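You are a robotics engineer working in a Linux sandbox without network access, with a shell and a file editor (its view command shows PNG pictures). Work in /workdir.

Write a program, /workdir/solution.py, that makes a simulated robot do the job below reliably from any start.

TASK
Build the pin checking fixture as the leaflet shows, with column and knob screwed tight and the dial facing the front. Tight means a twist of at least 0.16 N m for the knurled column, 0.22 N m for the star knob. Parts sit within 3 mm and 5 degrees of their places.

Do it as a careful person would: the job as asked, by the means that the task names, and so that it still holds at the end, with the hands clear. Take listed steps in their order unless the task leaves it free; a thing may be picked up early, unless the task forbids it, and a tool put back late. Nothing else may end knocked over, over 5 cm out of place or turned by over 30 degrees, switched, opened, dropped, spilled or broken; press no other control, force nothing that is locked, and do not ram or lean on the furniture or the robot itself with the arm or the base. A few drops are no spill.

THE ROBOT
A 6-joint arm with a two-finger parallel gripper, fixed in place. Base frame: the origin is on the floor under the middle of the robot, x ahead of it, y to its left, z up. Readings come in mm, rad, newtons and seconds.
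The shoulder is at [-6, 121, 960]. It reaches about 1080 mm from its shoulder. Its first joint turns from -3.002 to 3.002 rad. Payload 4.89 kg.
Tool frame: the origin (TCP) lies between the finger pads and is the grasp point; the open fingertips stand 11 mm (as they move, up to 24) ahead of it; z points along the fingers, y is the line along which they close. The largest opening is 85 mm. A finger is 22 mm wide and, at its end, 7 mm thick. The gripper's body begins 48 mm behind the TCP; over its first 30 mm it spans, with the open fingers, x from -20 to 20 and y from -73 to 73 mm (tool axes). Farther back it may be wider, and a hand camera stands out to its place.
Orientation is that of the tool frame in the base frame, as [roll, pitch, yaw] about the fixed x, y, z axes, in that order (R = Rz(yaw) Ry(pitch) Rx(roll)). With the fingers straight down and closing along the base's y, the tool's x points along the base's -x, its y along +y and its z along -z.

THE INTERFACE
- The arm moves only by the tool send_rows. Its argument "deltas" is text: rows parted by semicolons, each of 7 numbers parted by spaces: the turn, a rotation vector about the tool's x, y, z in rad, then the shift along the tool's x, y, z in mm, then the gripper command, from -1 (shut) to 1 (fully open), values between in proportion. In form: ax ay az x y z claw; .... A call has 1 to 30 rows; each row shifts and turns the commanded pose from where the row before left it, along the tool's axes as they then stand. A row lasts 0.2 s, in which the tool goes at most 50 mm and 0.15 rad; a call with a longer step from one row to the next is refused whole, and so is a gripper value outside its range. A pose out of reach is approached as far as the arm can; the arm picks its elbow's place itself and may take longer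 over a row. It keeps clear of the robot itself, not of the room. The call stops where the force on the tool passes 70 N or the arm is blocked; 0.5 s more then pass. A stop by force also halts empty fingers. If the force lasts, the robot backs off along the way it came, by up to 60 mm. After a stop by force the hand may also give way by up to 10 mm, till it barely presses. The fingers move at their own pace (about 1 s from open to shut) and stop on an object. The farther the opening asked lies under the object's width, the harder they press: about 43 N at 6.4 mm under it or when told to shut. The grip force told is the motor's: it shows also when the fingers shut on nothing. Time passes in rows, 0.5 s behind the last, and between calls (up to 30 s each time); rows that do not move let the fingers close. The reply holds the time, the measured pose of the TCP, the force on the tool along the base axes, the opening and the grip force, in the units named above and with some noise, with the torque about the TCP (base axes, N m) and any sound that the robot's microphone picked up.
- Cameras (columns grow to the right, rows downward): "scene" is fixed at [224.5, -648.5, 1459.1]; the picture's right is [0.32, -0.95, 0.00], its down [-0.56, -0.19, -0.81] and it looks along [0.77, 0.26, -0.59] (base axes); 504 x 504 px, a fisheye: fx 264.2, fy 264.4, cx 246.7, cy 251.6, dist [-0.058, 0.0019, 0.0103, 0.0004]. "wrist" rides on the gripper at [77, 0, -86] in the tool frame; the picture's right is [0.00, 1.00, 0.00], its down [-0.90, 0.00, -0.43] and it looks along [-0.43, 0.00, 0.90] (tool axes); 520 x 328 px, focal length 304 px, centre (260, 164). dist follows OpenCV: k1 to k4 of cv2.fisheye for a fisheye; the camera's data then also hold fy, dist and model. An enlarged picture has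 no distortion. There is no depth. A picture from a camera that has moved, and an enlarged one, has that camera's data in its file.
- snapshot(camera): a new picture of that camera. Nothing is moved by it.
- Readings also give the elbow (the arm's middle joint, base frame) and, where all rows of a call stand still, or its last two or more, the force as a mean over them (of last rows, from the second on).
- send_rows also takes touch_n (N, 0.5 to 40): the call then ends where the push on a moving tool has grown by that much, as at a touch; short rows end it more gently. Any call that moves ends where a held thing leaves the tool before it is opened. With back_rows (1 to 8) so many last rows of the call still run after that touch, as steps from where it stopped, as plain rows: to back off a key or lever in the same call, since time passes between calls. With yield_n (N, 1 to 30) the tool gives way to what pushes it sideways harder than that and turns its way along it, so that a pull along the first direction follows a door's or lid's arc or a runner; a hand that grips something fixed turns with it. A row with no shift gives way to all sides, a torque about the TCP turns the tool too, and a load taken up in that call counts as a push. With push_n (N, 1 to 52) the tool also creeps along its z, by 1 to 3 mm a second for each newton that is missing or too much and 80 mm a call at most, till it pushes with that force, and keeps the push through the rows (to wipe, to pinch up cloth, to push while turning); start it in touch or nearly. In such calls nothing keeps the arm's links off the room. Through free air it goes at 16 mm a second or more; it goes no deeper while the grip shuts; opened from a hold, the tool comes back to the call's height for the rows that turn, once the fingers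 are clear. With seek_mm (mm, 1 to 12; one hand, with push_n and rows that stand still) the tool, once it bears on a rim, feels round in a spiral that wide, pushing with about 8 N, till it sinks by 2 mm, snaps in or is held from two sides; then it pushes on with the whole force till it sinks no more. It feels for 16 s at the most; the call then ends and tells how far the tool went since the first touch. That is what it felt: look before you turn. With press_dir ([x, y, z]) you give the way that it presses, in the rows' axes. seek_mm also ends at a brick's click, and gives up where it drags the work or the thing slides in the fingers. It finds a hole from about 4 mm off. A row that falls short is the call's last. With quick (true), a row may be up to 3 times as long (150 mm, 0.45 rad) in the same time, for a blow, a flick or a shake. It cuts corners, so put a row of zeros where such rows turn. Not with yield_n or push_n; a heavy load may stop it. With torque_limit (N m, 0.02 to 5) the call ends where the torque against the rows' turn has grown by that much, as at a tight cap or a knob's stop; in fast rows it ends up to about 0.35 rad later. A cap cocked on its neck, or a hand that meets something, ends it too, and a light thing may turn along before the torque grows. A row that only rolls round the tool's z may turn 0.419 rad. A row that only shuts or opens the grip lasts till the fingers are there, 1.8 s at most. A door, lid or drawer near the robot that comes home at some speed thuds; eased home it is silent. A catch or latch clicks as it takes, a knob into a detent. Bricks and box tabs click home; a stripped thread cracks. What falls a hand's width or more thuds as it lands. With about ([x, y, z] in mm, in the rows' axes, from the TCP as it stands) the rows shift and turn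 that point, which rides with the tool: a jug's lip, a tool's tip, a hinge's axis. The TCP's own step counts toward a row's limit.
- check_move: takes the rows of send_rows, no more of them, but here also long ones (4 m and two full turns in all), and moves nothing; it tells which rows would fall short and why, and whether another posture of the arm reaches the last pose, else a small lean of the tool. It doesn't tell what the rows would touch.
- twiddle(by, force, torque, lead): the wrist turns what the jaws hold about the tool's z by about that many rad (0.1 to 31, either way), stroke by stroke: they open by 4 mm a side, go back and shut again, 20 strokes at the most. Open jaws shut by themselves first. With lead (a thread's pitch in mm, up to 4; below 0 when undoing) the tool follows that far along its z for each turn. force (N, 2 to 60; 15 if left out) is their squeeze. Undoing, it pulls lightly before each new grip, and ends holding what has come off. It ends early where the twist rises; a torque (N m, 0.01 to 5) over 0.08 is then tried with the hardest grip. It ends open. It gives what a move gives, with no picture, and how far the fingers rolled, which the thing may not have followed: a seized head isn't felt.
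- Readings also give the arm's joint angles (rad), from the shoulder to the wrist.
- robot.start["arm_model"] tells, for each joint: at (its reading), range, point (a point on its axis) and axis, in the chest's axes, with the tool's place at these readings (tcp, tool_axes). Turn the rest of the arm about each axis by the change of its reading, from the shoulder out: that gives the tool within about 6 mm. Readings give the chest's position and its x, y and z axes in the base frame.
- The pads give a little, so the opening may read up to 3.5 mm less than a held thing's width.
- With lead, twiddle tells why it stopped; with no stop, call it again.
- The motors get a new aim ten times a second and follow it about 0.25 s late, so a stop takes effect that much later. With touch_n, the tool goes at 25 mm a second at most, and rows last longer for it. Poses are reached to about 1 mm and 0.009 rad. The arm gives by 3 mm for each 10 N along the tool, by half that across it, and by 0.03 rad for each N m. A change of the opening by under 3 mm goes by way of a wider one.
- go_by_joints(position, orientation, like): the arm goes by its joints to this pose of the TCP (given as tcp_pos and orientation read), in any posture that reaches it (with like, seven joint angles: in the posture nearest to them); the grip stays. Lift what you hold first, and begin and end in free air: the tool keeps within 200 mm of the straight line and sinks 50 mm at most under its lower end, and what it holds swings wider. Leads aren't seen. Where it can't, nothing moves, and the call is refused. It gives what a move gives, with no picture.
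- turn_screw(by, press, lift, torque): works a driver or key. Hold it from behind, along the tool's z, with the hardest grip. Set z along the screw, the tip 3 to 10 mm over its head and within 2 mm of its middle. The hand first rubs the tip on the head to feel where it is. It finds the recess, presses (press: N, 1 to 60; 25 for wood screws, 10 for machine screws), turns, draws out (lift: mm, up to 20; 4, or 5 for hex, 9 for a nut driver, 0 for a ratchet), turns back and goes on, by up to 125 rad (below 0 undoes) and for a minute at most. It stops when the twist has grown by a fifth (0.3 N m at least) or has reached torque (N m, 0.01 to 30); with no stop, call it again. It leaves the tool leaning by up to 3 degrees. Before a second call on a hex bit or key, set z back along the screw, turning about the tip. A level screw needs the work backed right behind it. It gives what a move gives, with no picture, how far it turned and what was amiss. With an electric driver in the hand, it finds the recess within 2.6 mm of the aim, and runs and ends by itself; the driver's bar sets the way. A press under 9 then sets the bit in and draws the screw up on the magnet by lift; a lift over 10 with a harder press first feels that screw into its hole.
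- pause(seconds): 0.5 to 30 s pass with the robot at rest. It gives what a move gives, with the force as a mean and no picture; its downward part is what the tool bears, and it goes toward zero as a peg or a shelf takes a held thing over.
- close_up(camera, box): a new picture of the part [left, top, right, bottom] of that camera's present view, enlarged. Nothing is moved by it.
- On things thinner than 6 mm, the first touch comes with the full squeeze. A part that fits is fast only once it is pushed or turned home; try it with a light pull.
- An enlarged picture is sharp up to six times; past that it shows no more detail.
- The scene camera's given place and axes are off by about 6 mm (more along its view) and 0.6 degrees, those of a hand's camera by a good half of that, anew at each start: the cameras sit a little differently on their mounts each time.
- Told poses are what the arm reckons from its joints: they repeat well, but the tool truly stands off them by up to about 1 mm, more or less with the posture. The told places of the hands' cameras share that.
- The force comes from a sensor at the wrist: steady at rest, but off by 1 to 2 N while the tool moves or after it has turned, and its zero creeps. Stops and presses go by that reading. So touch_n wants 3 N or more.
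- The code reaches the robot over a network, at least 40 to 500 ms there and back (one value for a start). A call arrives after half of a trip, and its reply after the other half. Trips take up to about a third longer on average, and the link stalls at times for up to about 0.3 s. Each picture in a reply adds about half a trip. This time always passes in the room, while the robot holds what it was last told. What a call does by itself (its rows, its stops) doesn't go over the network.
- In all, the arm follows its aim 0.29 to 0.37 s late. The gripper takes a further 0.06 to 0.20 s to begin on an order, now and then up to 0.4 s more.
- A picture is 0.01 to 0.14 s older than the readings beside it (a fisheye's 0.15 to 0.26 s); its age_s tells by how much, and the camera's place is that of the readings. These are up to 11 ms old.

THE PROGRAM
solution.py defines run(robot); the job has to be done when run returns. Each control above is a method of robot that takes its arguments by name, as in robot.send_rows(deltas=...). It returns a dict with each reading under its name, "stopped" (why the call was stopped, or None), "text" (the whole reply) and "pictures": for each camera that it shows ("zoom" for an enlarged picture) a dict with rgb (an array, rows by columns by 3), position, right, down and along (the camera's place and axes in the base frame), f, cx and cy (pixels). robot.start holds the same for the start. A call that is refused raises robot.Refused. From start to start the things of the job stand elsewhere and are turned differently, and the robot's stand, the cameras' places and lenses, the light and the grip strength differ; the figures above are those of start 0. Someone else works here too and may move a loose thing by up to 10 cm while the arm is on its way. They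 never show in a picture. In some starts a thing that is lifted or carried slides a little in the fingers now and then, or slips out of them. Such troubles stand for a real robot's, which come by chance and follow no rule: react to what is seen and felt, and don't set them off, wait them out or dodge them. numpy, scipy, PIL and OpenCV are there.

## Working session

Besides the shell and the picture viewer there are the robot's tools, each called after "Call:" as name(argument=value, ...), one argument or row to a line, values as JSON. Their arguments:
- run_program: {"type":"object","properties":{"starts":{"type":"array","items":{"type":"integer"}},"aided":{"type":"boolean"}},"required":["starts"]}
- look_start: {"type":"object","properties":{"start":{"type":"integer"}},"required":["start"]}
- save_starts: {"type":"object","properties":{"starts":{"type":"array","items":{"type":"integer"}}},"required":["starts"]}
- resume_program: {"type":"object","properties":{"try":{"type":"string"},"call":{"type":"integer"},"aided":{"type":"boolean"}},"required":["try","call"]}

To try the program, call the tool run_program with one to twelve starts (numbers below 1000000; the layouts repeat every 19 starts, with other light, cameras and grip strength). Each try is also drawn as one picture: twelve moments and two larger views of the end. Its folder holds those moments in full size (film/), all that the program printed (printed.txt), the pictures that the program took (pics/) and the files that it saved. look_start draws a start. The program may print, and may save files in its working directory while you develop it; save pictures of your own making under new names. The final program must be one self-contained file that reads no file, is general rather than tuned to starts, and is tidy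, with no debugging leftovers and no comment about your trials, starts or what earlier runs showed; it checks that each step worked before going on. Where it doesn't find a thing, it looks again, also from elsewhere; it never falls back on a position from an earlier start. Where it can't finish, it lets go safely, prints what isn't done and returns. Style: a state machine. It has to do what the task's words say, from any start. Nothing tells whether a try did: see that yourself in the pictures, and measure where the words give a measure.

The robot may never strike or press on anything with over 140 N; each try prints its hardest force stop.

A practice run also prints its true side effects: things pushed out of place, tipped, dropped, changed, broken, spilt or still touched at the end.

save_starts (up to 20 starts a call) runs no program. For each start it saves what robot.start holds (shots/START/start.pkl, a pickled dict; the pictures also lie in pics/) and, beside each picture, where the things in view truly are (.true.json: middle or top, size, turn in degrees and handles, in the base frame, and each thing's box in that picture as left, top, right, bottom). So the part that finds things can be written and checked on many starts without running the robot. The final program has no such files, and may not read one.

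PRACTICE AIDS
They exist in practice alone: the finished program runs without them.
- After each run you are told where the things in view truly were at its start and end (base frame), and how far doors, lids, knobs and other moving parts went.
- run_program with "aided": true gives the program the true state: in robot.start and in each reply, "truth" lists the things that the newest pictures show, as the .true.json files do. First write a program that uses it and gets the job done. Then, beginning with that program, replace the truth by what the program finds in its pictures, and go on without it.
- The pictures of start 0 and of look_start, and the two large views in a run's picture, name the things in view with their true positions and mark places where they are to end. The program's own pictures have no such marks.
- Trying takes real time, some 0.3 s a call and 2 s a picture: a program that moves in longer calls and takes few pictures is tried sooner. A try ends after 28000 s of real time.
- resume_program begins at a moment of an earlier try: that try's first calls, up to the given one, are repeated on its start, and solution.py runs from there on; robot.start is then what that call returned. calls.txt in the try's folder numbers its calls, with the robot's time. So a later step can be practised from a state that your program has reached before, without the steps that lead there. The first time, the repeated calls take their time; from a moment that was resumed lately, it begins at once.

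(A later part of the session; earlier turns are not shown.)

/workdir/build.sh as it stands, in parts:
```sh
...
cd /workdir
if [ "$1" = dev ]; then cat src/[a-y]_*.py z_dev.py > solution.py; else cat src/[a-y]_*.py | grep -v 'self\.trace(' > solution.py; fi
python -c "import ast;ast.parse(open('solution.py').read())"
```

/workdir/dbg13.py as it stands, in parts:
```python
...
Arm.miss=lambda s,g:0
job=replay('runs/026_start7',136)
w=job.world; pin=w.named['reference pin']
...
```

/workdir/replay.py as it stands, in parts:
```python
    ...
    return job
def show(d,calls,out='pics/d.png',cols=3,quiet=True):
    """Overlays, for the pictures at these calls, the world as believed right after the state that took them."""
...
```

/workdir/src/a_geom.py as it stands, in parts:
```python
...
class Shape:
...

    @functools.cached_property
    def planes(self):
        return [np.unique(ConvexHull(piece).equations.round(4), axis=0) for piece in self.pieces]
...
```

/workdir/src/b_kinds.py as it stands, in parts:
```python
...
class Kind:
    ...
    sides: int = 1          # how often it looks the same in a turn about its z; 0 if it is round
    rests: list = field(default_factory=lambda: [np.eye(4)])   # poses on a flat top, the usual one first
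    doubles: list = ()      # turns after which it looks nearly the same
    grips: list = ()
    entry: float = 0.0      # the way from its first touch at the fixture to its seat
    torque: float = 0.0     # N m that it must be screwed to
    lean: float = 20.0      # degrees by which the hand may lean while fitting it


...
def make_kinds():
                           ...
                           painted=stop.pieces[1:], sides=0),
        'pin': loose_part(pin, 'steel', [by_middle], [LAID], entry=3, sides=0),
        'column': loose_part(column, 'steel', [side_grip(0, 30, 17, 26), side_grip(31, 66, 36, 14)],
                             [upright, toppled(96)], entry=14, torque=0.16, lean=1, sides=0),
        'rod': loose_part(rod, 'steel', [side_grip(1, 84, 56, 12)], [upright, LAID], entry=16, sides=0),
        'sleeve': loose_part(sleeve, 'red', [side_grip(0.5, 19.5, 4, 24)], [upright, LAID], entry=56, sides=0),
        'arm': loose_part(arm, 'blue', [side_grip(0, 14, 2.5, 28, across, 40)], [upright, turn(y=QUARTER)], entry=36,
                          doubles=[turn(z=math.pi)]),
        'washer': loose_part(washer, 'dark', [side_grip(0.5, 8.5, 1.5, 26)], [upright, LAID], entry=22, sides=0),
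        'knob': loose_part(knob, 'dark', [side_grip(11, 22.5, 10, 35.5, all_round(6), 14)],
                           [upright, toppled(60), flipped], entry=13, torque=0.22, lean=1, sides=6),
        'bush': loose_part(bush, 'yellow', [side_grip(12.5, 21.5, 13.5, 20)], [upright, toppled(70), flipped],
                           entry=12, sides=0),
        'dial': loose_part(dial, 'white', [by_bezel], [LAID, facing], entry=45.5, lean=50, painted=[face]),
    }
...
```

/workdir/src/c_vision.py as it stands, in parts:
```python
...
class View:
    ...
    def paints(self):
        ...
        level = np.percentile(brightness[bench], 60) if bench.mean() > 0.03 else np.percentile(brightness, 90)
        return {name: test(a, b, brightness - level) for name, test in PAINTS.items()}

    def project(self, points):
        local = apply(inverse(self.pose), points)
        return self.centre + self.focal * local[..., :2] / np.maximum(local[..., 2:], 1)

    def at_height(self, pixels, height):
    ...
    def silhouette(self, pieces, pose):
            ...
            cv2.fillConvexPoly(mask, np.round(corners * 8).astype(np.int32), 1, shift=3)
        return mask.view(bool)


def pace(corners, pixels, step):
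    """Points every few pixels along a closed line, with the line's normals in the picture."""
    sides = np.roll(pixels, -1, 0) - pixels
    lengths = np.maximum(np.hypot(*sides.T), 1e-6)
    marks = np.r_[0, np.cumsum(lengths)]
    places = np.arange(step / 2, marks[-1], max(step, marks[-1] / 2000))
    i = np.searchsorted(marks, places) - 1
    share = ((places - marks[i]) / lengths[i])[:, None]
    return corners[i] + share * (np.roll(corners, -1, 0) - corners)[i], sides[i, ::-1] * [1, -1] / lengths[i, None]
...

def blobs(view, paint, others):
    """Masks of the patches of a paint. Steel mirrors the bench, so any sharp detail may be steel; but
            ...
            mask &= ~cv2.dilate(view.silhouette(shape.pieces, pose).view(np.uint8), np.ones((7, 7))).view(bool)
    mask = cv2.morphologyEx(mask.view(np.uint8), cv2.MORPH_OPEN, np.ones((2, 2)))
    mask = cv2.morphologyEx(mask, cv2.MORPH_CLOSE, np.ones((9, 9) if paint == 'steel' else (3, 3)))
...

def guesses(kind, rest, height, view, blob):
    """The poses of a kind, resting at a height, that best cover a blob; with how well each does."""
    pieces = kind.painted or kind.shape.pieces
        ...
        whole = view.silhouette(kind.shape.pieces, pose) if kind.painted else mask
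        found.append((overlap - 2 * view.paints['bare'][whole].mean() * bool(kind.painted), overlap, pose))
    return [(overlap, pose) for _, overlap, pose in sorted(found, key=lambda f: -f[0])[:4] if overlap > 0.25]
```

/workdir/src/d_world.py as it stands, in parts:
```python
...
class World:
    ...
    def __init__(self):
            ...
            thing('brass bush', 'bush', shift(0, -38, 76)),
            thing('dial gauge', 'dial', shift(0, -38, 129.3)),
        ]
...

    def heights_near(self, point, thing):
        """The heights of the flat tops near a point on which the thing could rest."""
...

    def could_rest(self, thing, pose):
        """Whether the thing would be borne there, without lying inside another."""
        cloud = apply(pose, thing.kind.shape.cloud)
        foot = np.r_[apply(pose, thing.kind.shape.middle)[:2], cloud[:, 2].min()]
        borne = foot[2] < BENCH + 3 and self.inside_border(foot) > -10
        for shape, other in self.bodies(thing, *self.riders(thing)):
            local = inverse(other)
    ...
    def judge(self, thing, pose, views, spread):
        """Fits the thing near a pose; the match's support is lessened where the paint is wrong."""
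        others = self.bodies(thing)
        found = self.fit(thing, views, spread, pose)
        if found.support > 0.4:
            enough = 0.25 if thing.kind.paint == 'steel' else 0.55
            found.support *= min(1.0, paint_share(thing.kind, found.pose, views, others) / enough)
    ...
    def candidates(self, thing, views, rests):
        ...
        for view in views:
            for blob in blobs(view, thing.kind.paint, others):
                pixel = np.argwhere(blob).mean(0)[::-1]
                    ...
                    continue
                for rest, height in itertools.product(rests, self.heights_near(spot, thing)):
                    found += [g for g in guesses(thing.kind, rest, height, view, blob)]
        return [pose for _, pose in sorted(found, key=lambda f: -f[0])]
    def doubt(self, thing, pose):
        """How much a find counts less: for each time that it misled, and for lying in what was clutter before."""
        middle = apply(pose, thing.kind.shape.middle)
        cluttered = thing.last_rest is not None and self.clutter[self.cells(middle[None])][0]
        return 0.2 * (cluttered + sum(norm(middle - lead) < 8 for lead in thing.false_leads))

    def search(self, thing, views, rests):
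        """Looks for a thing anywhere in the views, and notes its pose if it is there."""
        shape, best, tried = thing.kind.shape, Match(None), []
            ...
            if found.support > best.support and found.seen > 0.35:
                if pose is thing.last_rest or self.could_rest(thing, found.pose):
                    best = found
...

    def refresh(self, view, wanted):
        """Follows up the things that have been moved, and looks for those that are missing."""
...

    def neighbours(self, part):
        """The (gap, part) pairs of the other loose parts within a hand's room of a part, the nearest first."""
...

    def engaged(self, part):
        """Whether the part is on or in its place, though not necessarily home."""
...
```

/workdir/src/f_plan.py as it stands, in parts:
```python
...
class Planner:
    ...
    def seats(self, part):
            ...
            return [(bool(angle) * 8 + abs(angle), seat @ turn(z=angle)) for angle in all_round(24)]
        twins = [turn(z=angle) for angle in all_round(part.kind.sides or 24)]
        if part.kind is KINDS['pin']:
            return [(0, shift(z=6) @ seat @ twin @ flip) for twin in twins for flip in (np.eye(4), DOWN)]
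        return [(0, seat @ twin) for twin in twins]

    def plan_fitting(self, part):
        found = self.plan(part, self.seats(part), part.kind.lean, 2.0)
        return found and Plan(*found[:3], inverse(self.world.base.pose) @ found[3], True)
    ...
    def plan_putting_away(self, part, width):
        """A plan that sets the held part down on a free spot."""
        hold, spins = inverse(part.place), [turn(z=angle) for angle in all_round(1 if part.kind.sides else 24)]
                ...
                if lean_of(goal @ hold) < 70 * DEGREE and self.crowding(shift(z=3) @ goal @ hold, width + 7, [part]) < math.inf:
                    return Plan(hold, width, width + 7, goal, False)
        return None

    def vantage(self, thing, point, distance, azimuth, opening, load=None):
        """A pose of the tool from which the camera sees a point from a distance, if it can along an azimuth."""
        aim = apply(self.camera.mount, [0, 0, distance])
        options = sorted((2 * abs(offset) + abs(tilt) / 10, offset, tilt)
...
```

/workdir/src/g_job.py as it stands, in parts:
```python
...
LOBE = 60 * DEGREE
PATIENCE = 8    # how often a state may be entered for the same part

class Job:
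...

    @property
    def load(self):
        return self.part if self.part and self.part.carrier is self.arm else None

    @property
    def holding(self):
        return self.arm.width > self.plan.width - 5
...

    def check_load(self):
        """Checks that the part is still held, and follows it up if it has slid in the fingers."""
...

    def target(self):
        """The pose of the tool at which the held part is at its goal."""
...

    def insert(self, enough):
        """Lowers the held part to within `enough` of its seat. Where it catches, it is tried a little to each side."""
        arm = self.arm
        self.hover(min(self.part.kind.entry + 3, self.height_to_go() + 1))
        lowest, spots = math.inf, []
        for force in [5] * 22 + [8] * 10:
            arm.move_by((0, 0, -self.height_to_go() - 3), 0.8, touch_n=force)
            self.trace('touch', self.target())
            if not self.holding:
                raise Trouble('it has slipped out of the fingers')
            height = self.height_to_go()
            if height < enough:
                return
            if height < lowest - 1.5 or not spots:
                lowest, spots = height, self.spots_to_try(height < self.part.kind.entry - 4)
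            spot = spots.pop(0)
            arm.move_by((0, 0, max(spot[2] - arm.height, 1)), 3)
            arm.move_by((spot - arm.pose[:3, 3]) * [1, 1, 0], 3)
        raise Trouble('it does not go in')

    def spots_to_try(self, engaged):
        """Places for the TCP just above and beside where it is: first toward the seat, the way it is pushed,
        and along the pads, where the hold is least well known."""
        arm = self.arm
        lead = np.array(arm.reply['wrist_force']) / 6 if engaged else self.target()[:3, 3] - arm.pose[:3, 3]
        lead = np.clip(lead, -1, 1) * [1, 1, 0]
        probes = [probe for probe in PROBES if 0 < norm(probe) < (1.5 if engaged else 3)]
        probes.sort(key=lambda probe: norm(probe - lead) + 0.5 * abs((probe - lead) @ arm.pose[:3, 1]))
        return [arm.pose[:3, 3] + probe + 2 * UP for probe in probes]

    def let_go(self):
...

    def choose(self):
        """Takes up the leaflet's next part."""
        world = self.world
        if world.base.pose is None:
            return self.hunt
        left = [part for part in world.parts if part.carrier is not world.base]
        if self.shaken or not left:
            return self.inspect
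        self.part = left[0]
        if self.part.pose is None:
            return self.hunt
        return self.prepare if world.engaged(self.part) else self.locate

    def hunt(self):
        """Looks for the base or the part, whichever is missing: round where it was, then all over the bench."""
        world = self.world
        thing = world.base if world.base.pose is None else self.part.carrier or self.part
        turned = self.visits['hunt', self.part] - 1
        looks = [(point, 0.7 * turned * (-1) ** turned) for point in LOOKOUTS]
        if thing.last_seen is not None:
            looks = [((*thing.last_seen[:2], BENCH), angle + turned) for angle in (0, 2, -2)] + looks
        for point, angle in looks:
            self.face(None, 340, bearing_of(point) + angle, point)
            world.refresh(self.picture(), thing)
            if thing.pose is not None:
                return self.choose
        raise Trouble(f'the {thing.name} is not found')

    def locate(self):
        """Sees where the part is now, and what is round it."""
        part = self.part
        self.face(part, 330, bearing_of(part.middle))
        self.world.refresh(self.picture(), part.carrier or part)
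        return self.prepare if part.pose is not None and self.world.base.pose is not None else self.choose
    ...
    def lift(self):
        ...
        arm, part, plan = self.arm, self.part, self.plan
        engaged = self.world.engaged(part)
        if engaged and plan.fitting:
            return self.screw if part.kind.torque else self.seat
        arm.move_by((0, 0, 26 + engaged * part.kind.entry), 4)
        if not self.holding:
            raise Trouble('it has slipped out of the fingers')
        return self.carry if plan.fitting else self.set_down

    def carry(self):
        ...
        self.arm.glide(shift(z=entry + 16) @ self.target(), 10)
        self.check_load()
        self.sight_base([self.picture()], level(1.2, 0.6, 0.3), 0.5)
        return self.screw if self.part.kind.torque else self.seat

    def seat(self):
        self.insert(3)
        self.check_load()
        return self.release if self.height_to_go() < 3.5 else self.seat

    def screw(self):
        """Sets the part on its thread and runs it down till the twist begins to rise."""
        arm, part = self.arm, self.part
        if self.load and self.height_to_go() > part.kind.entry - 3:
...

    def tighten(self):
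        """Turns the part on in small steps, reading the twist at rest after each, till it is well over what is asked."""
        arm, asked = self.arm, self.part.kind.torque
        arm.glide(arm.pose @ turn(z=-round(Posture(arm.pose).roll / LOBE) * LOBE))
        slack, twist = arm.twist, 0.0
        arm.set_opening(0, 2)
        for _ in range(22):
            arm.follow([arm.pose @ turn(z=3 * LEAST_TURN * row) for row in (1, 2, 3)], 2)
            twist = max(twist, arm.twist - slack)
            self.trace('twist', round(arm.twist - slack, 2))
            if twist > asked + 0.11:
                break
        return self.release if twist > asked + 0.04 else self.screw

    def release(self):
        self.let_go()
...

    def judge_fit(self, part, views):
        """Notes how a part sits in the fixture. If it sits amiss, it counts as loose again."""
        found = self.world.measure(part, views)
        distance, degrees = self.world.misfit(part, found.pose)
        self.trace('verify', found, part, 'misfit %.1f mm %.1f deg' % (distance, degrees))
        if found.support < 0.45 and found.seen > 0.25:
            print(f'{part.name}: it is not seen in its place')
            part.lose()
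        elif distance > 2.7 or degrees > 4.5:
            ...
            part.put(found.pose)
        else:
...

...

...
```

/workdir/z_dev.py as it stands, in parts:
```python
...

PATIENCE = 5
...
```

View /workdir/runs/018_start6/film.png

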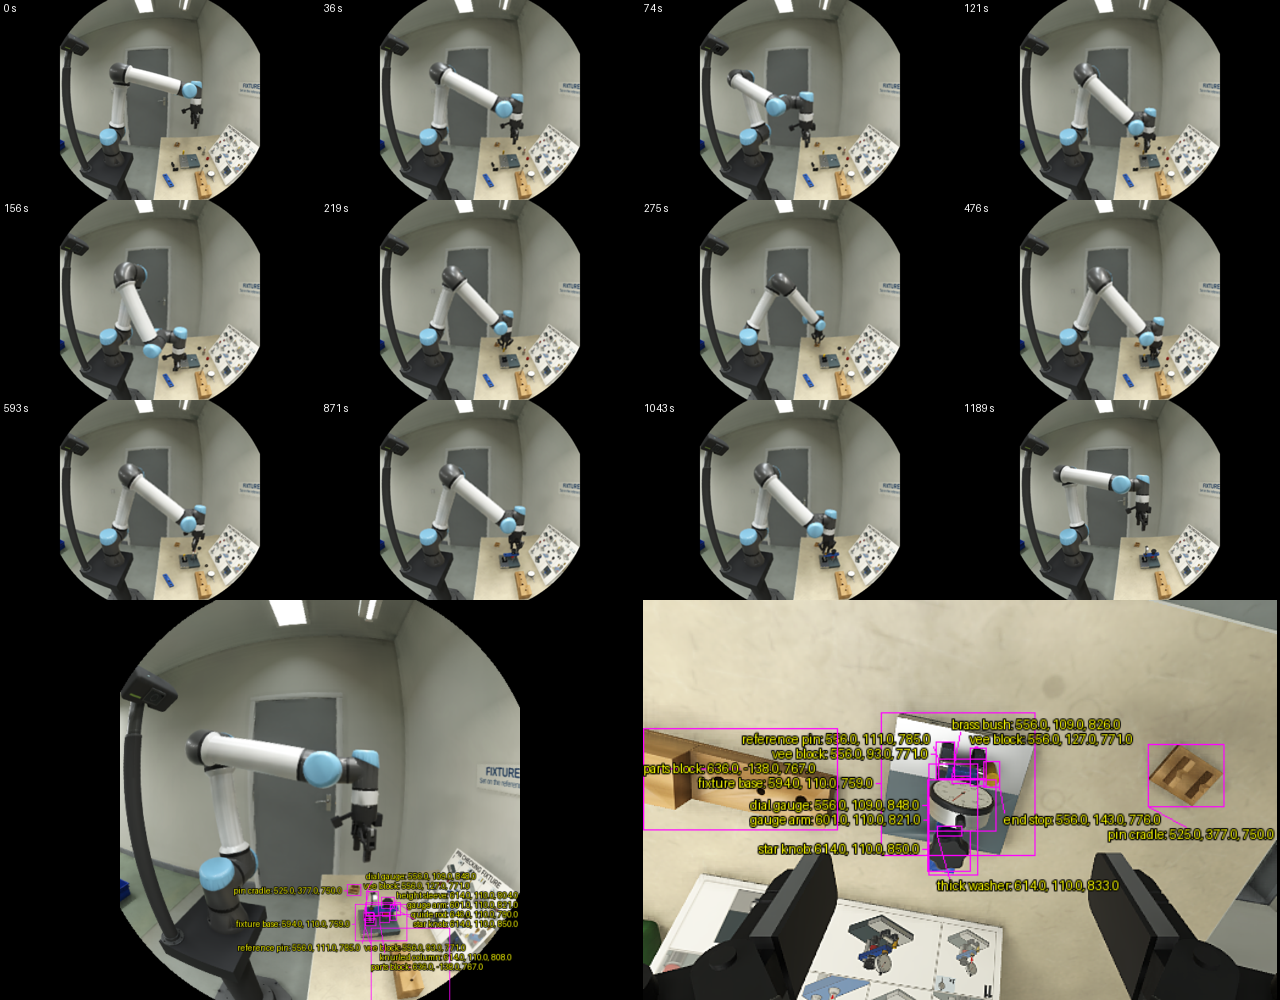

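```bash
cd /workdir; cp -r src src_026; python - <<'E'
from ed import sub, between
# ---- kinds
sub('b',"    doubles: list = ()      # turns after which it looks nearly the same","    doubles: list = ()      # moves after which it looks nearly the same")
sub('b',"""    torque: float = 0.0     # N m that it must be screwed to
    lean: float = 20.0      # degrees by which the hand may lean while fitting it
""","""    torque: tuple = None    # N m that it must be screwed to, and that are aimed at
    lean: float = 20.0      # degrees by which the hand may lean while fitting it
    tolerance: float = 2.3  # mm by which it may sit beside its seat
    mark: tuple = None      # the point at which that is measured, if not its middle
""")
sub('b',"[by_middle], [LAID], entry=3, sides=0),","[by_middle], [LAID], entry=3, sides=0, doubles=[shift(z=2.5), shift(z=-2.5)]),")
sub('b',"entry=14, torque=0.16, lean=1","entry=14, torque=(0.16, 0.34), lean=1")
sub('b',"[upright, toppled(60), flipped], entry=13, torque=0.22, lean=1, sides=6),","""[upright, toppled(60), flipped], entry=13, torque=(0.22, 0.27), lean=1, sides=6,
                           doubles=[turn(z=20 * DEGREE), turn(z=-20 * DEGREE)]),""")
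sub('b',"doubles=[turn(z=math.pi)]),","doubles=[turn(z=math.pi)], tolerance=2.0, mark=(0, -45, 7)),")
sub('b',"                           entry=12, sides=0),","                           entry=12, sides=0, tolerance=2.9),")
sub('b',"entry=45.5, lean=50, painted=[face]),","entry=45.5, lean=50, painted=[face],\n                           tolerance=2.9, mark=(0, 0, -35)),")
# ---- world
between('d',"    def heights_near(self","    def could_rest(self",'''    def heights_along(self, view, pixel, thing):
        """The heights of the flat tops, near a pixel's ray, on which the thing could rest."""
        heights = {BENCH}
        for shape, pose in self.bodies(thing, self.leaflet) if thing.kind.grips else ():
            for top in {round(apply(pose, piece)[:, 2].max()) for piece in shape.groups[0] if shape.radius > 50}:
                if shape.distance(apply(inverse(pose), [view.at_height(pixel, top + 8)]))[0] < 25:
                    heights.add(top)
        return heights

''')
sub('d',"self.heights_near(spot, thing)):\n                    found += [g for g in guesses(thing.kind, rest, height, view, blob)]","self.heights_along(view, pixel, thing)):\n                    found += guesses(thing.kind, rest, height, view, blob)")
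sub('d',"""        foot = np.r_[apply(pose, thing.kind.shape.middle)[:2], cloud[:, 2].min()]
        borne = foot[2] < BENCH + 3 and self.inside_border(foot) > -10
""","""        middle = apply(pose, thing.kind.shape.middle)
        if any(norm(middle - taken) < 10 for taken in self.lookalikes(thing)):
            return False
        foot = np.r_[middle[:2], cloud[:, 2].min()]
        borne = foot[2] < BENCH + 3 and self.inside_border(foot) > -10
""")
sub('d',"""    def could_rest(self, thing, pose):""","""    def lookalikes(self, thing):
        \"\"\"The middles of the other things of the same paint.\"\"\"
        return [other.middle for other in self.things
                if other is not thing and other.pose is not None and other.kind.paint == thing.kind.paint]

    def could_rest(self, thing, pose):""")
sub('d',"""        others = self.bodies(thing)
        taken = [t.middle for t in self.things if t is not thing and t.pose is not None
                 and t.kind.paint == thing.kind.paint]
""","""        others, taken = self.bodies(thing), self.lookalikes(thing)
""")
sub('d',"if pose is thing.last_rest or self.could_rest(thing, found.pose):","if self.could_rest(thing, found.pose) or pose is thing.last_rest and self.engaged(thing, pose):")
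between('d',"    def engaged(self, part):",None,'''    def engaged(self, part, pose):
        """Whether a part at that pose is on or in its place, though not necessarily home."""
        if part.seat is None or self.base.pose is None:
            return False
        offset = pose[:3, 3] - (self.base.pose @ part.seat)[:3, 3]
        return norm(offset[:2]) < 5 and offset[2] < max(part.kind.entry - 4, 2)

    def misfit(self, part, pose):
        """How far a pose is from the part's seat: in mm beside and above it, and in degrees."""
        kind, seat = part.kind, self.base.pose @ part.seat
        offset = inverse(seat) @ pose
        angle = math.acos(min(1.0, abs(offset[2, 2]) if len(kind.rests) < 3 and kind.sides == 0 else offset[2, 2]))
        if kind.sides in (1, 2):
            angle = math.hypot(angle, wrap(heading(offset) * kind.sides) / kind.sides)
        way = np.subtract(*(apply(p, kind.mark or kind.shape.middle) for p in (pose, seat)))
        return norm(way[:2]), abs(way[2]), angle / DEGREE

    def measure(self, part, views):
        """Fits a part that was left in the fixture; where it was left, or stuck higher up."""
        best = Match(part.pose)
        for height in range(0, int(part.kind.entry) + 4, 6):
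            found = self.fit(part, views, (2.5, 2.5, 3.5, 0.04, 0.04, 0.15), shift(z=height) @ part.pose)
            if not height or found.support > best.support + 0.1 and found.seen > 0.35:
                best = found
            if best.support > 0.7:
                break
        return best
''')
sub('d',"abs(offset[2, 2]) if len(kind.rests) < 3 and kind.sides == 0 else offset[2, 2]","abs(offset[2, 2]) if kind.reversible else offset[2, 2]")
sub('b',"    rests: list = field(","    reversible: bool = False    # whether it is the same with its ends swapped\n    rests: list = field(")
sub('b',"[by_middle], [LAID], entry=3, sides=0, doubles","[by_middle], [LAID], entry=3, sides=0, reversible=True,\n                          doubles")
sub('b',"[upright, LAID], entry=16, sides=0),","[upright, LAID], entry=16, sides=0,\n                          reversible=True),")
sub('b',"[upright, LAID], entry=56, sides=0),","[upright, LAID], entry=56, sides=0,\n                             reversible=True),")
sub('b',"[upright, LAID], entry=22, sides=0),","[upright, LAID], entry=22, sides=0,\n                             reversible=True),")
# ---- plan
between('f',"        twins = [turn(z=angle) for angle in all_round(part.kind.sides or 24)]","    def plan_fitting",'''        if part.kind is KINDS['pin']:
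            seat = shift(z=6) @ seat @ shift(z=0.4)
        return [(0, seat @ turn(z=angle) @ flip) for angle in all_round(part.kind.sides or 24)
                for flip in [np.eye(4)] + [part.kind.shape.end_for_end] * part.kind.reversible]

''')
sub('a',"    @functools.cached_property\n    def planes(self):","""    @property
    def end_for_end(self):
        return shift(*self.middle) @ turn(y=math.pi) @ shift(*-self.middle)

    @functools.cached_property
    def planes(self):""")
sub('f','''        """A plan that sets the held part down on a free spot."""''','''        """A plan that sets the held part down on a free spot: as it can rest, or else as it hangs."""''')
sub('f',"""                    return Plan(hold, width, width + 7, goal, False)
        return None
""","""                    return Plan(hold, width, width + 7, goal, False)
        for spot in self.world.free_spots(part):
            goal = shift(*spot + 8 * UP) @ resting(part.kind.shape, shift(*-part.middle) @ part.pose)
            return Plan(hold, width, width + 7, goal, False)
        return None
""")
# ---- job
between('g',"    def check_load(self):","    def target(self):",'''    def check_hold(self):
        if not self.holding:
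            raise Trouble('it has slipped out of the fingers')

    def sight_load(self):
        """Follows the held part up if it has slid in the fingers; returns whether it is seen there."""
        self.check_hold()
        view = self.close_up(self.part)
        still = self.fit_load(view, 0.3, 0.7, 0.5)
        self.trace('load', still)
        slid = max((self.fit_load(view, along, 0.3, degrees) for along, degrees in ((5, 3), (14, 15), (4, 30))),
                   key=lambda found: found.support)
        self.trace('load', slid)
        if slid.support > max(still.support + 0.1, 0.45):
            self.part.pose = slid.pose
        return max(still.support, slid.support) > 0.45

''')
between('g',"    def insert(self, enough):","    def spots_to_try",'''    def insert(self, enough):
        """Lowers the held part to within `enough` of its seat; where it catches, it is tried a little to each side.
        If it gets no lower than a slide in the fingers explains, but is hemmed in, it has arrived too."""
        arm = self.arm
        self.hover(min(self.part.kind.entry + 3, self.height_to_go() + 1))
        lowest, spots, tries = math.inf, [], 0
        for force in [5] * 22 + [8] * 10:
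            arm.move_by((0, 0, -self.height_to_go() - 3), 0.8, touch_n=force)
            self.trace('touch', self.target())
            self.check_hold()
            height, tries = self.height_to_go(), tries + 1
            if height < lowest - 1.5 or not spots:
                lowest, spots, tries = height, self.spots_to_try(height < self.part.kind.entry - 4), 0
            if height < enough or tries in (3, 7) and height < enough + 8 and self.is_hemmed_in():
                return
            spot = spots.pop(0)
            arm.move_by((0, 0, max(spot[2] - arm.height, 1)), 3)
            arm.move_by((spot - arm.pose[:3, 3]) * [1, 1, 0], 3)
        raise Trouble('it does not go in')

    def is_hemmed_in(self):
        """Whether the held part meets something to both sides along the fingers' closing line."""
        arm, start = self.arm, self.arm.pose
        arm.move_by(UP, 3)
        met = all(arm.glide(shift(z=1) @ start @ shift(y=side), 0.8, touch_n=5) for side in (4, -4))
        arm.glide(start, 1)
        self.trace('hemmed in', met)
        return met

''')
between('g',"    def choose(self):","    def locate(self):",'''    def choose(self):
        """Takes up the leaflet's next part."""
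        world = self.world
        left = [part for part in world.parts if part.carrier is not world.base]
        self.part = left[0] if left else self.part
        if world.base.pose is None or self.part.pose is None:
            return self.hunt
        if self.shaken or not left:
            return self.inspect
        return self.prepare if world.engaged(self.part, self.part.pose) else self.locate

    def hunt(self):
        """Looks for the base or the part, whichever is missing: from three sides round where it was,
        then all over the bench."""
        world = self.world
        thing = world.base if world.base.pose is None else self.part.carrier or self.part
        turned = self.visits['hunt', self.part] - 1
        turned = 0.4 * (turned % 4) * (-1) ** turned
        looks = [(point, [turned]) for point in LOOKOUTS]
        if thing.last_seen is not None:
            looks.insert(0, ((*thing.last_seen[:2], BENCH + 20), [turned - 1.6, turned, turned + 1.6]))
        for point, angles in looks:
            views = []
            for angle in angles:
                self.face(None, 330, bearing_of(point) + angle, point)
                views.append(self.picture())
            world.refresh(views, thing)
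            if thing.pose is not None:
                return self.choose
        raise Trouble(f'the {thing.name} is not found')

''')
sub('g',"self.world.refresh(self.picture(), part.carrier or part)","self.world.refresh([self.picture()], part.carrier or part)")
between('d',"    def refresh(self","    def neighbours",'''    def refresh(self, views, wanted):
        """Follows up the things that have been moved, and looks for those that are missing."""
        for thing in self.things:
            if thing.carrier is not None or thing is self.leaflet:
                continue
            if thing.pose is not None:
                showing = [view for view in views if view.shows(view.project(thing.middle), 20)]
                found = self.judge(thing, thing.pose, showing, level(4, 5))
                if thing is wanted and found.support > 0.55:
                    thing.pose = found.pose
                if found.support > 0.55 or found.seen < 0.5:
                    continue
                if thing is wanted or any(view.paints['bare'][view.silhouette(thing.kind.shape.pieces, thing.pose)].mean() > 0.4
                                          for view in showing):
                    thing.lose()
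            if thing.pose is None:
                self.search(thing, views, thing.kind.rests if thing is wanted else thing.kind.rests[:1])

''')
sub('g',"""        engaged = self.world.engaged(part)
""","""        engaged = self.world.engaged(part, part.pose)
""")
sub('g',"""        arm.move_by((0, 0, 26 + engaged * part.kind.entry), 4)
        if not self.holding:
            raise Trouble('it has slipped out of the fingers')
""","""        arm.move_by((0, 0, 26 + engaged * part.kind.entry), 4)
        self.check_hold()
""")
sub('g',"""        self.check_load()
        self.sight_base([self.picture()], level(1.2""","""        if not self.sight_load():
            raise Trouble('it is not seen as it should lie in the fingers')
        self.sight_base([self.picture()], level(1.2""")
between('g',"    def seat(self):","    def screw(self):",'''    def seat(self):
        """Sets the part into its seat; once more if it has only given way in the fingers."""
        self.insert(3)
        if self.height_to_go() < 3 and self.sight_load() and self.height_to_go() > 3.5:
            return self.seat
        return self.release

''')
between('g',"    def tighten(self):","    def release(self):",'''    def tighten(self):
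        """Turns the part on in small steps, reading the twist at rest after each. The column gets more than
        the knob, so that it stands when the knob is tightened."""
        arm, (asked, aim) = self.arm, self.part.kind.torque
        arm.glide(arm.pose @ turn(z=-round(Posture(arm.pose).roll / LOBE) * LOBE))
        slack, twists, twist = arm.twist, [0.0, 0.0], 0.0
        arm.set_opening(0, 2)
        while twist < aim and len(twists) < 32:
            arm.follow([arm.pose @ turn(z=3 * LEAST_TURN * row) for row in (1, 2)], 2)
            twists.append(arm.twist - slack)
            twist = max(twist, np.mean(twists[-3:]))
            self.trace('twist', round(twists[-1], 2))
        return self.release if twist > asked + 0.04 else self.screw

''')
sub('g',"""        self.check_load()
        arm.glide(shift(z=8) @ self.target(), 4, touch_n=7)""","""        self.sight_load()
        arm.glide(shift(z=8) @ self.target(), 4, touch_n=7)""")
between('g',"    def judge_fit(self","    def verify(self):",'''    def judge_fit(self, part, views):
        """Notes how a part sits in the fixture. If it sits amiss, it counts as loose again."""
        found = self.world.measure(part, views)
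        beside, above, degrees = self.world.misfit(part, found.pose)
        self.trace('verify', found, part, 'misfit %.1f mm %.1f up %.1f deg' % (beside, above, degrees))
        if found.support < 0.45 and found.seen > 0.25:
            print(f'{part.name}: it is not seen in its place')
            part.lose()
        elif beside > part.kind.tolerance or above > 2.8 or degrees > 4.5:
            print(f'{part.name}: it sits {math.hypot(beside, above):.1f} mm and {degrees:.1f} degrees off its place')
            part.put(found.pose)
        else:
            part.put(found.pose, self.world.base)

''')
sub('g',"""        for part in world.riders(world.base):
            self.judge_fit(part, views)
""","""        for part in world.riders(world.base):
            unmoved = match(*part.body, views, world.bodies(part), (0.7, 0.7, 0.7, 0.01, 0.01, 0.01))
            self.trace('inspect', unmoved, part)
            if unmoved.support < 0.6 and unmoved.seen > 0.35:
                self.judge_fit(part, views)
""")
sub('g','''"""Checks all fitted parts from three sides."""''','''"""Checks from three sides that the fitted parts, as far as they show, have stayed where they were."""''')
sub('g',"PATIENCE = 8 ","PATIENCE = 16 ")
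sub('z_dev.py',"PATIENCE = 5","PATIENCE = 10")
sub('z_dev.py',"                thing.pose = truth_pose(thing, t)\n        self.world.mark_clutter()\n","")
sub('z_dev.py',"what == 'verify' else np.eye(4)","what in ('verify', 'inspect') else np.eye(4)")
sub('ts.sh',"""        a,b=map(float,re.search(r'misfit (\\S+) mm (\\S+) deg',l).groups())
        if a<1.8 and b<3.4""","""        a,c,b=map(float,re.search(r'misfit (\\S+) mm (\\S+) up (\\S+) deg',l).groups())
        if a<1.6 and c<2 and b<3.4""")
sub('ts.sh',"('   base','   load','   aim')","('   base','   load','   aim','   inspect')")
E
grep -n "engaged\|torque" src/g_job.py; cat t_find.py; cat t_plan.py; ./build.sh dev
```

```text
157:    def spots_to_try(self, engaged):
161:        lead = np.array(arm.reply['wrist_force']) / 6 if engaged else self.target()[:3, 3] - arm.pose[:3, 3]
163:        probes = [probe for probe in PROBES if 0 < norm(probe) < (1.5 if engaged else 3)]
221:        return self.prepare if world.engaged(self.part, self.part.pose) else self.locate
310:        engaged = self.world.engaged(part, part.pose)
311:        if engaged and plan.fitting:
312:            return self.screw if part.kind.torque else self.seat
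313:        arm.move_by((0, 0, 26 + engaged * part.kind.entry), 4)
328:        return self.screw if self.part.kind.torque else self.seat
344:            stopped = arm.note(self.robot.twiddle(by=31, lead=PITCH, force=20, torque=0.07))['stopped']
354:        arm, (asked, aim) = self.arm, self.part.kind.torque
"""python t_find.py RUN...: survey detection against the truth in the run's log."""
from replay import *
from multiprocessing import Pool
def one(d):
    t0=time.time(); DevJob.use_truth=lambda s:None
    class Done(BaseException): pass
    def stop(s): raise Stop
    Job.choose=stop
    cal=[]; DevJob.trace=lambda s,what,*m: cal.append(m[0])
    job=replay('runs/'+d); w=job.world
    truth=list({(t['name'],tuple(t['centre'])):t for _,_,r in job.robot.log for t in r.get('truth') or []}.values()); out=[]
    for th in w.things:
        c=[t for t in truth if t['name']==NAMES.get(th.name,th.name)]
        if th.pose is None: out.append(th.name+':none'+('' if c else '(unseen)')); continue
        if not c: out.append(th.name+':no truth '+str(th.middle.round())); continue
        t=min(c,key=lambda t:norm(th.middle-t['centre'])); dd=norm(th.middle-t['centre'])
        s=support([th.body],job.overview,w.bodies(th))[0]
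        if dd>(15 if th is w.leaflet else 4) or s<.7: out.append('%s d=%.0f s=%.2f'%(th.name,dd,s))
    return '%s %.0fs cal %.2f %s '%(d,time.time()-t0,cal[0],brief(job.camera.correction))+' | '.join(out)
if __name__=='__main__':
    with Pool(2) as p:
        for r in p.imap(one,sys.argv[1:]): print(r,flush=True)
from dev import *
from multiprocessing import Pool
def one(s):
    pics=sv(s); st=pickle.load(open(f'shots/{s}/start.pkl','rb'))
    class R: start=st
    job=Job(R); w=job.world
    truth=list({(t['name'],tuple(t['centre'])):t for p in pics for t in p['truth']}.values())
    for th in w.things:
        c=[t for t in truth if t['name']==NAMES.get(th.name,th.name)]
        if c and not th.carrier: th.pose=truth_pose(th,c[0]); truth.remove(c[0])
    views,_=old_survey(s); w.map_bench(views); w.find_leaflet(views); w.mark_clutter()
    out=[]
    for p in w.parts:
        if p.pose is not None:
            t0=time.time(); pl=job.planner.plan_fitting(p) or job.planner.plan_moving(p); dt=time.time()-t0
            if not pl: out.append(p.name+':NONE')
            else:
                l=lean_of(p.pose@pl.hold)/DEGREE; yaw=heading(inverse(p.seat)@pl.goal)/DEGREE
                tips=apply(pl.hold,[0,0,finger_reach(pl.width)]); d=norm(tips-apply(holds(p.kind)[0][np.argmin([norm(h[:3,:2]-pl.hold[:3,:2])+c for h,_,c in zip(*holds(p.kind))])],[0,0,finger_reach(pl.width)]))
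                out.append('%s:%s%s%s%s%s'%(p.name.split()[-1],'d%.0f '%d if d>.5 and l<1 else '','' if pl.fitting else 'MOVE ','L%.0f '%l if l>1 else '','yaw%.0f '%yaw if 'dial' in p.name and pl.fitting else '','%.0fs'%dt if dt>2 else ''))
        p.put(w.base.pose@p.seat,w.base)
    return '%d '%s+' '.join(o for o in out if not o.endswith(':'))
with Pool(2) as p:
    for r in p.imap(one,[int(a) for a in sys.argv[1:]] or range(19)): print(r,flush=True)
```

```bash
cd /workdir; python - <<'E'
from ed import sub, between
sub('d',"abs(offset[2, 2]) if kind.reversible else offset[2, 2]","abs(offset[2, 2]) if kind is KINDS['pin'] else offset[2, 2]")
sub('b',"    reversible: bool = False    # whether it is the same with its ends swapped\n","")
sub('b',"entry=3, sides=0, reversible=True,\n                          doubles","entry=3, sides=0, doubles")
sub('b',"entry=16, sides=0,\n                          reversible=True),","entry=16, sides=0),")
sub('b',"entry=56, sides=0,\n                             reversible=True),","entry=56, sides=0),")
sub('b',"entry=22, sides=0,\n                             reversible=True),","entry=22, sides=0),")
between('f',"        if part.kind is KINDS['pin']:\n            seat = shift(z=6)","    def plan_fitting",'''        twins = [seat @ turn(z=angle) for angle in all_round(part.kind.sides or 24)]
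        if part.kind is KINDS['pin']:
            return [(0, shift(z=6) @ twin @ shift(z=0.4) @ flip) for twin in twins for flip in (np.eye(4), DOWN)]
        return [(0, twin) for twin in twins]

''')
between('a',"    @property\n    def end_for_end","    @functools.cached_property\n    def planes","")
sub('d',"""        middle = apply(pose, thing.kind.shape.middle)
        if any(norm(middle - taken) < 10 for taken in self.lookalikes(thing)):
            return False
        foot = np.r_[middle[:2], cloud[:, 2].min()]
""","""        foot = np.r_[apply(pose, thing.kind.shape.middle)[:2], cloud[:, 2].min()]
""")
sub('d',"if self.could_rest(thing, found.pose) or pose is thing.last_rest and self.engaged(thing, pose):","if pose is thing.last_rest or self.could_rest(thing, found.pose):")
sub('d','''        """How much a find counts less: for each time that it misled, and for lying in what was clutter before."""
        middle = apply(pose, thing.kind.shape.middle)
''','''        """How much a find counts less: for each time that it misled, and for lying in what was clutter before.
        It doesn't count at all where a thing like it is known to be."""
        middle = apply(pose, thing.kind.shape.middle)
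        if any(norm(middle - taken) < 10 for taken in self.lookalikes(thing)):
            return 1.0
''')
sub('d','''    def engaged(self, part, pose):
        """Whether a part at that pose is on or in its place, though not necessarily home."""
        if part.seat is None or self.base.pose is None:
            return False
        offset = pose[:3, 3] -''','''    def engaged(self, part):
        """Whether the part is on or in its place, though not necessarily home."""
        offset = part.pose[:3, 3] -''')
sub('g',"world.engaged(self.part, self.part.pose)","world.engaged(self.part)")
sub('g',"self.world.engaged(part, part.pose)","self.world.engaged(part)")
E
./build.sh dev; (OMP_NUM_THREADS=1 python t_find.py 026_start7 026_start5 2>&1 | tail -5)
cat > dbg14.py <<'E'
from replay import *
Arm.miss=lambda s,g:0
def stop(s): raise Stop
Job.choose=stop
job=replay('runs/026_start7'); w=job.world; d=w.named['dial gauge']
truth=[t for _,_,r in job.robot.log for t in r.get('truth') or [] if t['name']=='dial gauge'][0]; print(truth)
ims=[]
for v in job.overview:
    if v.shows(v.project(np.array(truth['centre']))):
        im=draw(v,w.bodies()); m=v.paints['white']; im2=im.copy(); im2[m]=(0,0,255); ims+=[im,im2]
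        for b in blobs(v,'white',w.bodies()):
            px=np.argwhere(b).mean(0)[::-1]
            if norm(v.at_height(px,760)[:2]-truth['centre'][:2])<60: print(b.sum(),[(round(o,2),brief(p).round()) for o,p in guesses(d.kind,d.kind.rests[0],BENCH,v,b)])
mont(ims[:6],'pics/d.png',2,1)
E
OMP_NUM_THREADS=1 python dbg14.py
```

```text
026_start7 15s cal 0.97 [  0.51  -0.44 -11.45  -0.08  -0.07  -0.06] dial gauge d=49 s=0.68
026_start5 16s cal 0.99 [ 1.33  0.98  6.44  0.47 -0.3  -0.14] leaflet d=15 s=0.95
{'name': 'dial gauge', 'centre': [832.0, -97.0, 750.0], 'size': [56.0, 20.0, 114.0], 'yaw': 165.0, 'tilt': 90, 'foot_top_z': [740.0, 760.0]}
1935 [(np.float64(0.9), array([ 828., -115.,  750.,  -64.,   77.,  -77.])), (np.float64(0.89), array([ 828., -115.,  750.,  -59.,   84.,  -84.])), (np.float64(0.89), array([ 828., -115.,  750.,  -38.,  104., -104.])), (np.float64(0.9), array([ 828., -115.,  750.,  -69.,   69.,  -69.]))]
62 []
620 [(np.float64(0.43), array([ 829., -100.,  750.,  -45.,   98.,  -98.])), (np.float64(0.43), array([ 829., -100.,  750.,  -52.,   91.,  -91.])), (np.float64(0.43), array([ 829., -100.,  750.,  -38.,  104., -104.])), (np.float64(0.43), array([ 829., -100.,  750.,  -59.,   84.,  -84.]))]
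```

View /workdir/pics/d.png

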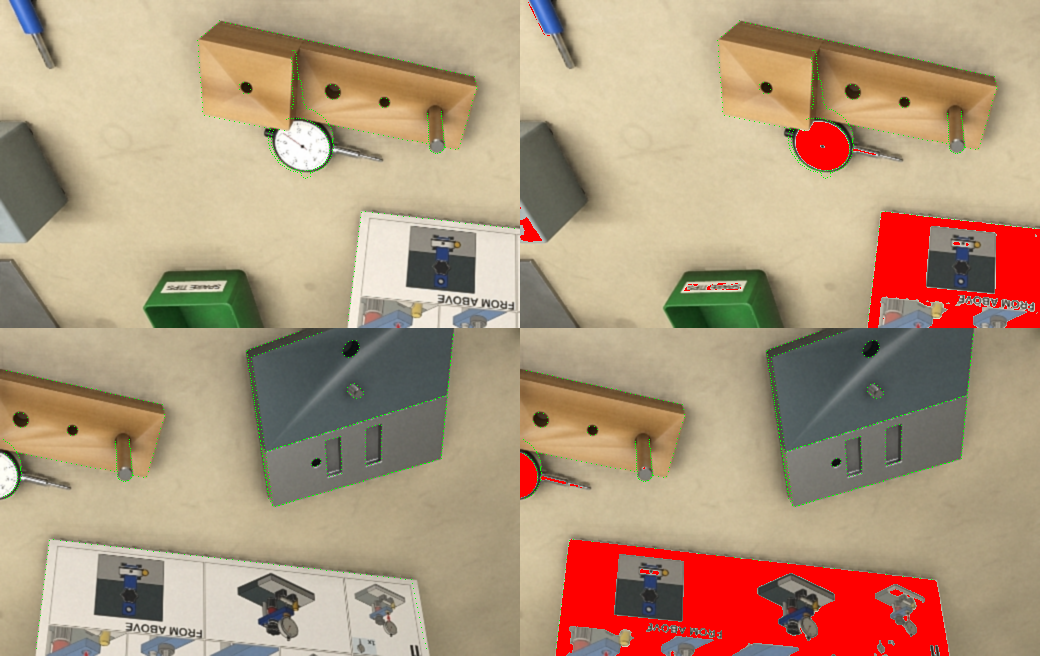

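```bash
cd /workdir; python - <<'E'
from ed import sub, between
sub('c',"""        return {name: test(a, b, brightness - level) for name, test in PAINTS.items()}
""","""        return {name: test(a, b, brightness - level) for name, test in PAINTS.items()}

    @functools.cached_property
    def detail(self):
        return cv2.morphologyEx(self.tints[..., 2], cv2.MORPH_GRADIENT, np.ones((3, 3))) > 0.16
""")
sub('c',"""        return mask.view(bool)


def pace(""","""        return mask.view(bool)

    def covered(self, bodies):
        \"\"\"The pixels on or just beside any of the bodies.\"\"\"
        mask = np.zeros(self.image.shape[:2], np.uint8)
        for shape, pose in bodies:
            mask |= self.silhouette(shape.pieces, pose)
        return cv2.dilate(mask, np.ones((7, 7))).view(bool)


def pace(""")
between('c',"def blobs(view, paint, others):","    mask = cv2.morphologyEx(mask.view",'''def blobs(view, paint, explained):
    """Masks of the patches of a paint. Steel mirrors the bench, so any sharp detail may be steel; but
    only where it isn't explained otherwise."""
    mask = view.paints[paint]
    if paint == 'steel':
        mask = (mask | view.detail) & ~explained
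    if paint in ('steel', 'dark', 'white'):
        mask = mask & ~view.covered(view.hand)
''')
sub('c',"cv2.morphologyEx(mask.view(np.uint8), cv2.MORPH_OPEN, np.ones((2, 2)))","cv2.morphologyEx(mask.astype(np.uint8), cv2.MORPH_OPEN, np.ones((2, 2)))")
sub('c','''def guesses(kind, rest, height, view, blob):
    """The poses of a kind, resting at a height, that best cover a blob; with how well each does."""''','''def guesses(kind, rest, height, view, blob, empty):
    """The poses of a kind, resting at a height, that best cover a blob and keep off the empty pixels;
    with how well each covers it."""''')
sub('c',"2 * view.paints['bare'][whole].mean()","2 * empty[whole].mean()")
sub('d',"""            for blob in blobs(view, thing.kind.paint, others):""","""            explained = view.covered(others)
            empty = view.paints['bare'] | explained & ~view.detail
            for blob in blobs(view, thing.kind.paint, explained):""")
sub('d',"guesses(thing.kind, rest, height, view, blob)","guesses(thing.kind, rest, height, view, blob, empty)")
E
./build.sh dev; ls runs | grep -E '^01[0-9]' | tr '\n' ' '; OMP_NUM_THREADS=1 python t_find.py 026_start{0,1,2,4,5,7} 019_start3 2>&1 | tail -8
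```

```text
010_start6 011_start6 012_start6 013_start6 014_start6 015_start6 016_start6 017_start6 018_start6 019_start0 019_start1 019_start2 019_start3 026_start0 17s cal 0.98 [ 2.65  2.9   6.35 -0.41 -0.18 -0.14] 
026_start1 18s cal 0.99 [-1.88  2.46  9.28  0.16  0.18  0.15] 
026_start2 13s cal 0.99 [ 1.5  -1.13 -2.13 -0.06  0.29  0.1 ] 
026_start4 16s cal 0.98 [-0.71  1.7  -5.37 -0.16 -0.16 -0.09] 
026_start5 17s cal 0.99 [ 1.33  0.98  6.44  0.47 -0.3  -0.14] leaflet d=15 s=0.95
026_start7 12s cal 0.97 [  0.51  -0.44 -11.45  -0.08  -0.07  -0.06] 
019_start3 12s cal 0.98 [ 2.06 -1.4   2.19 -0.17 -0.17 -0.13] 
```

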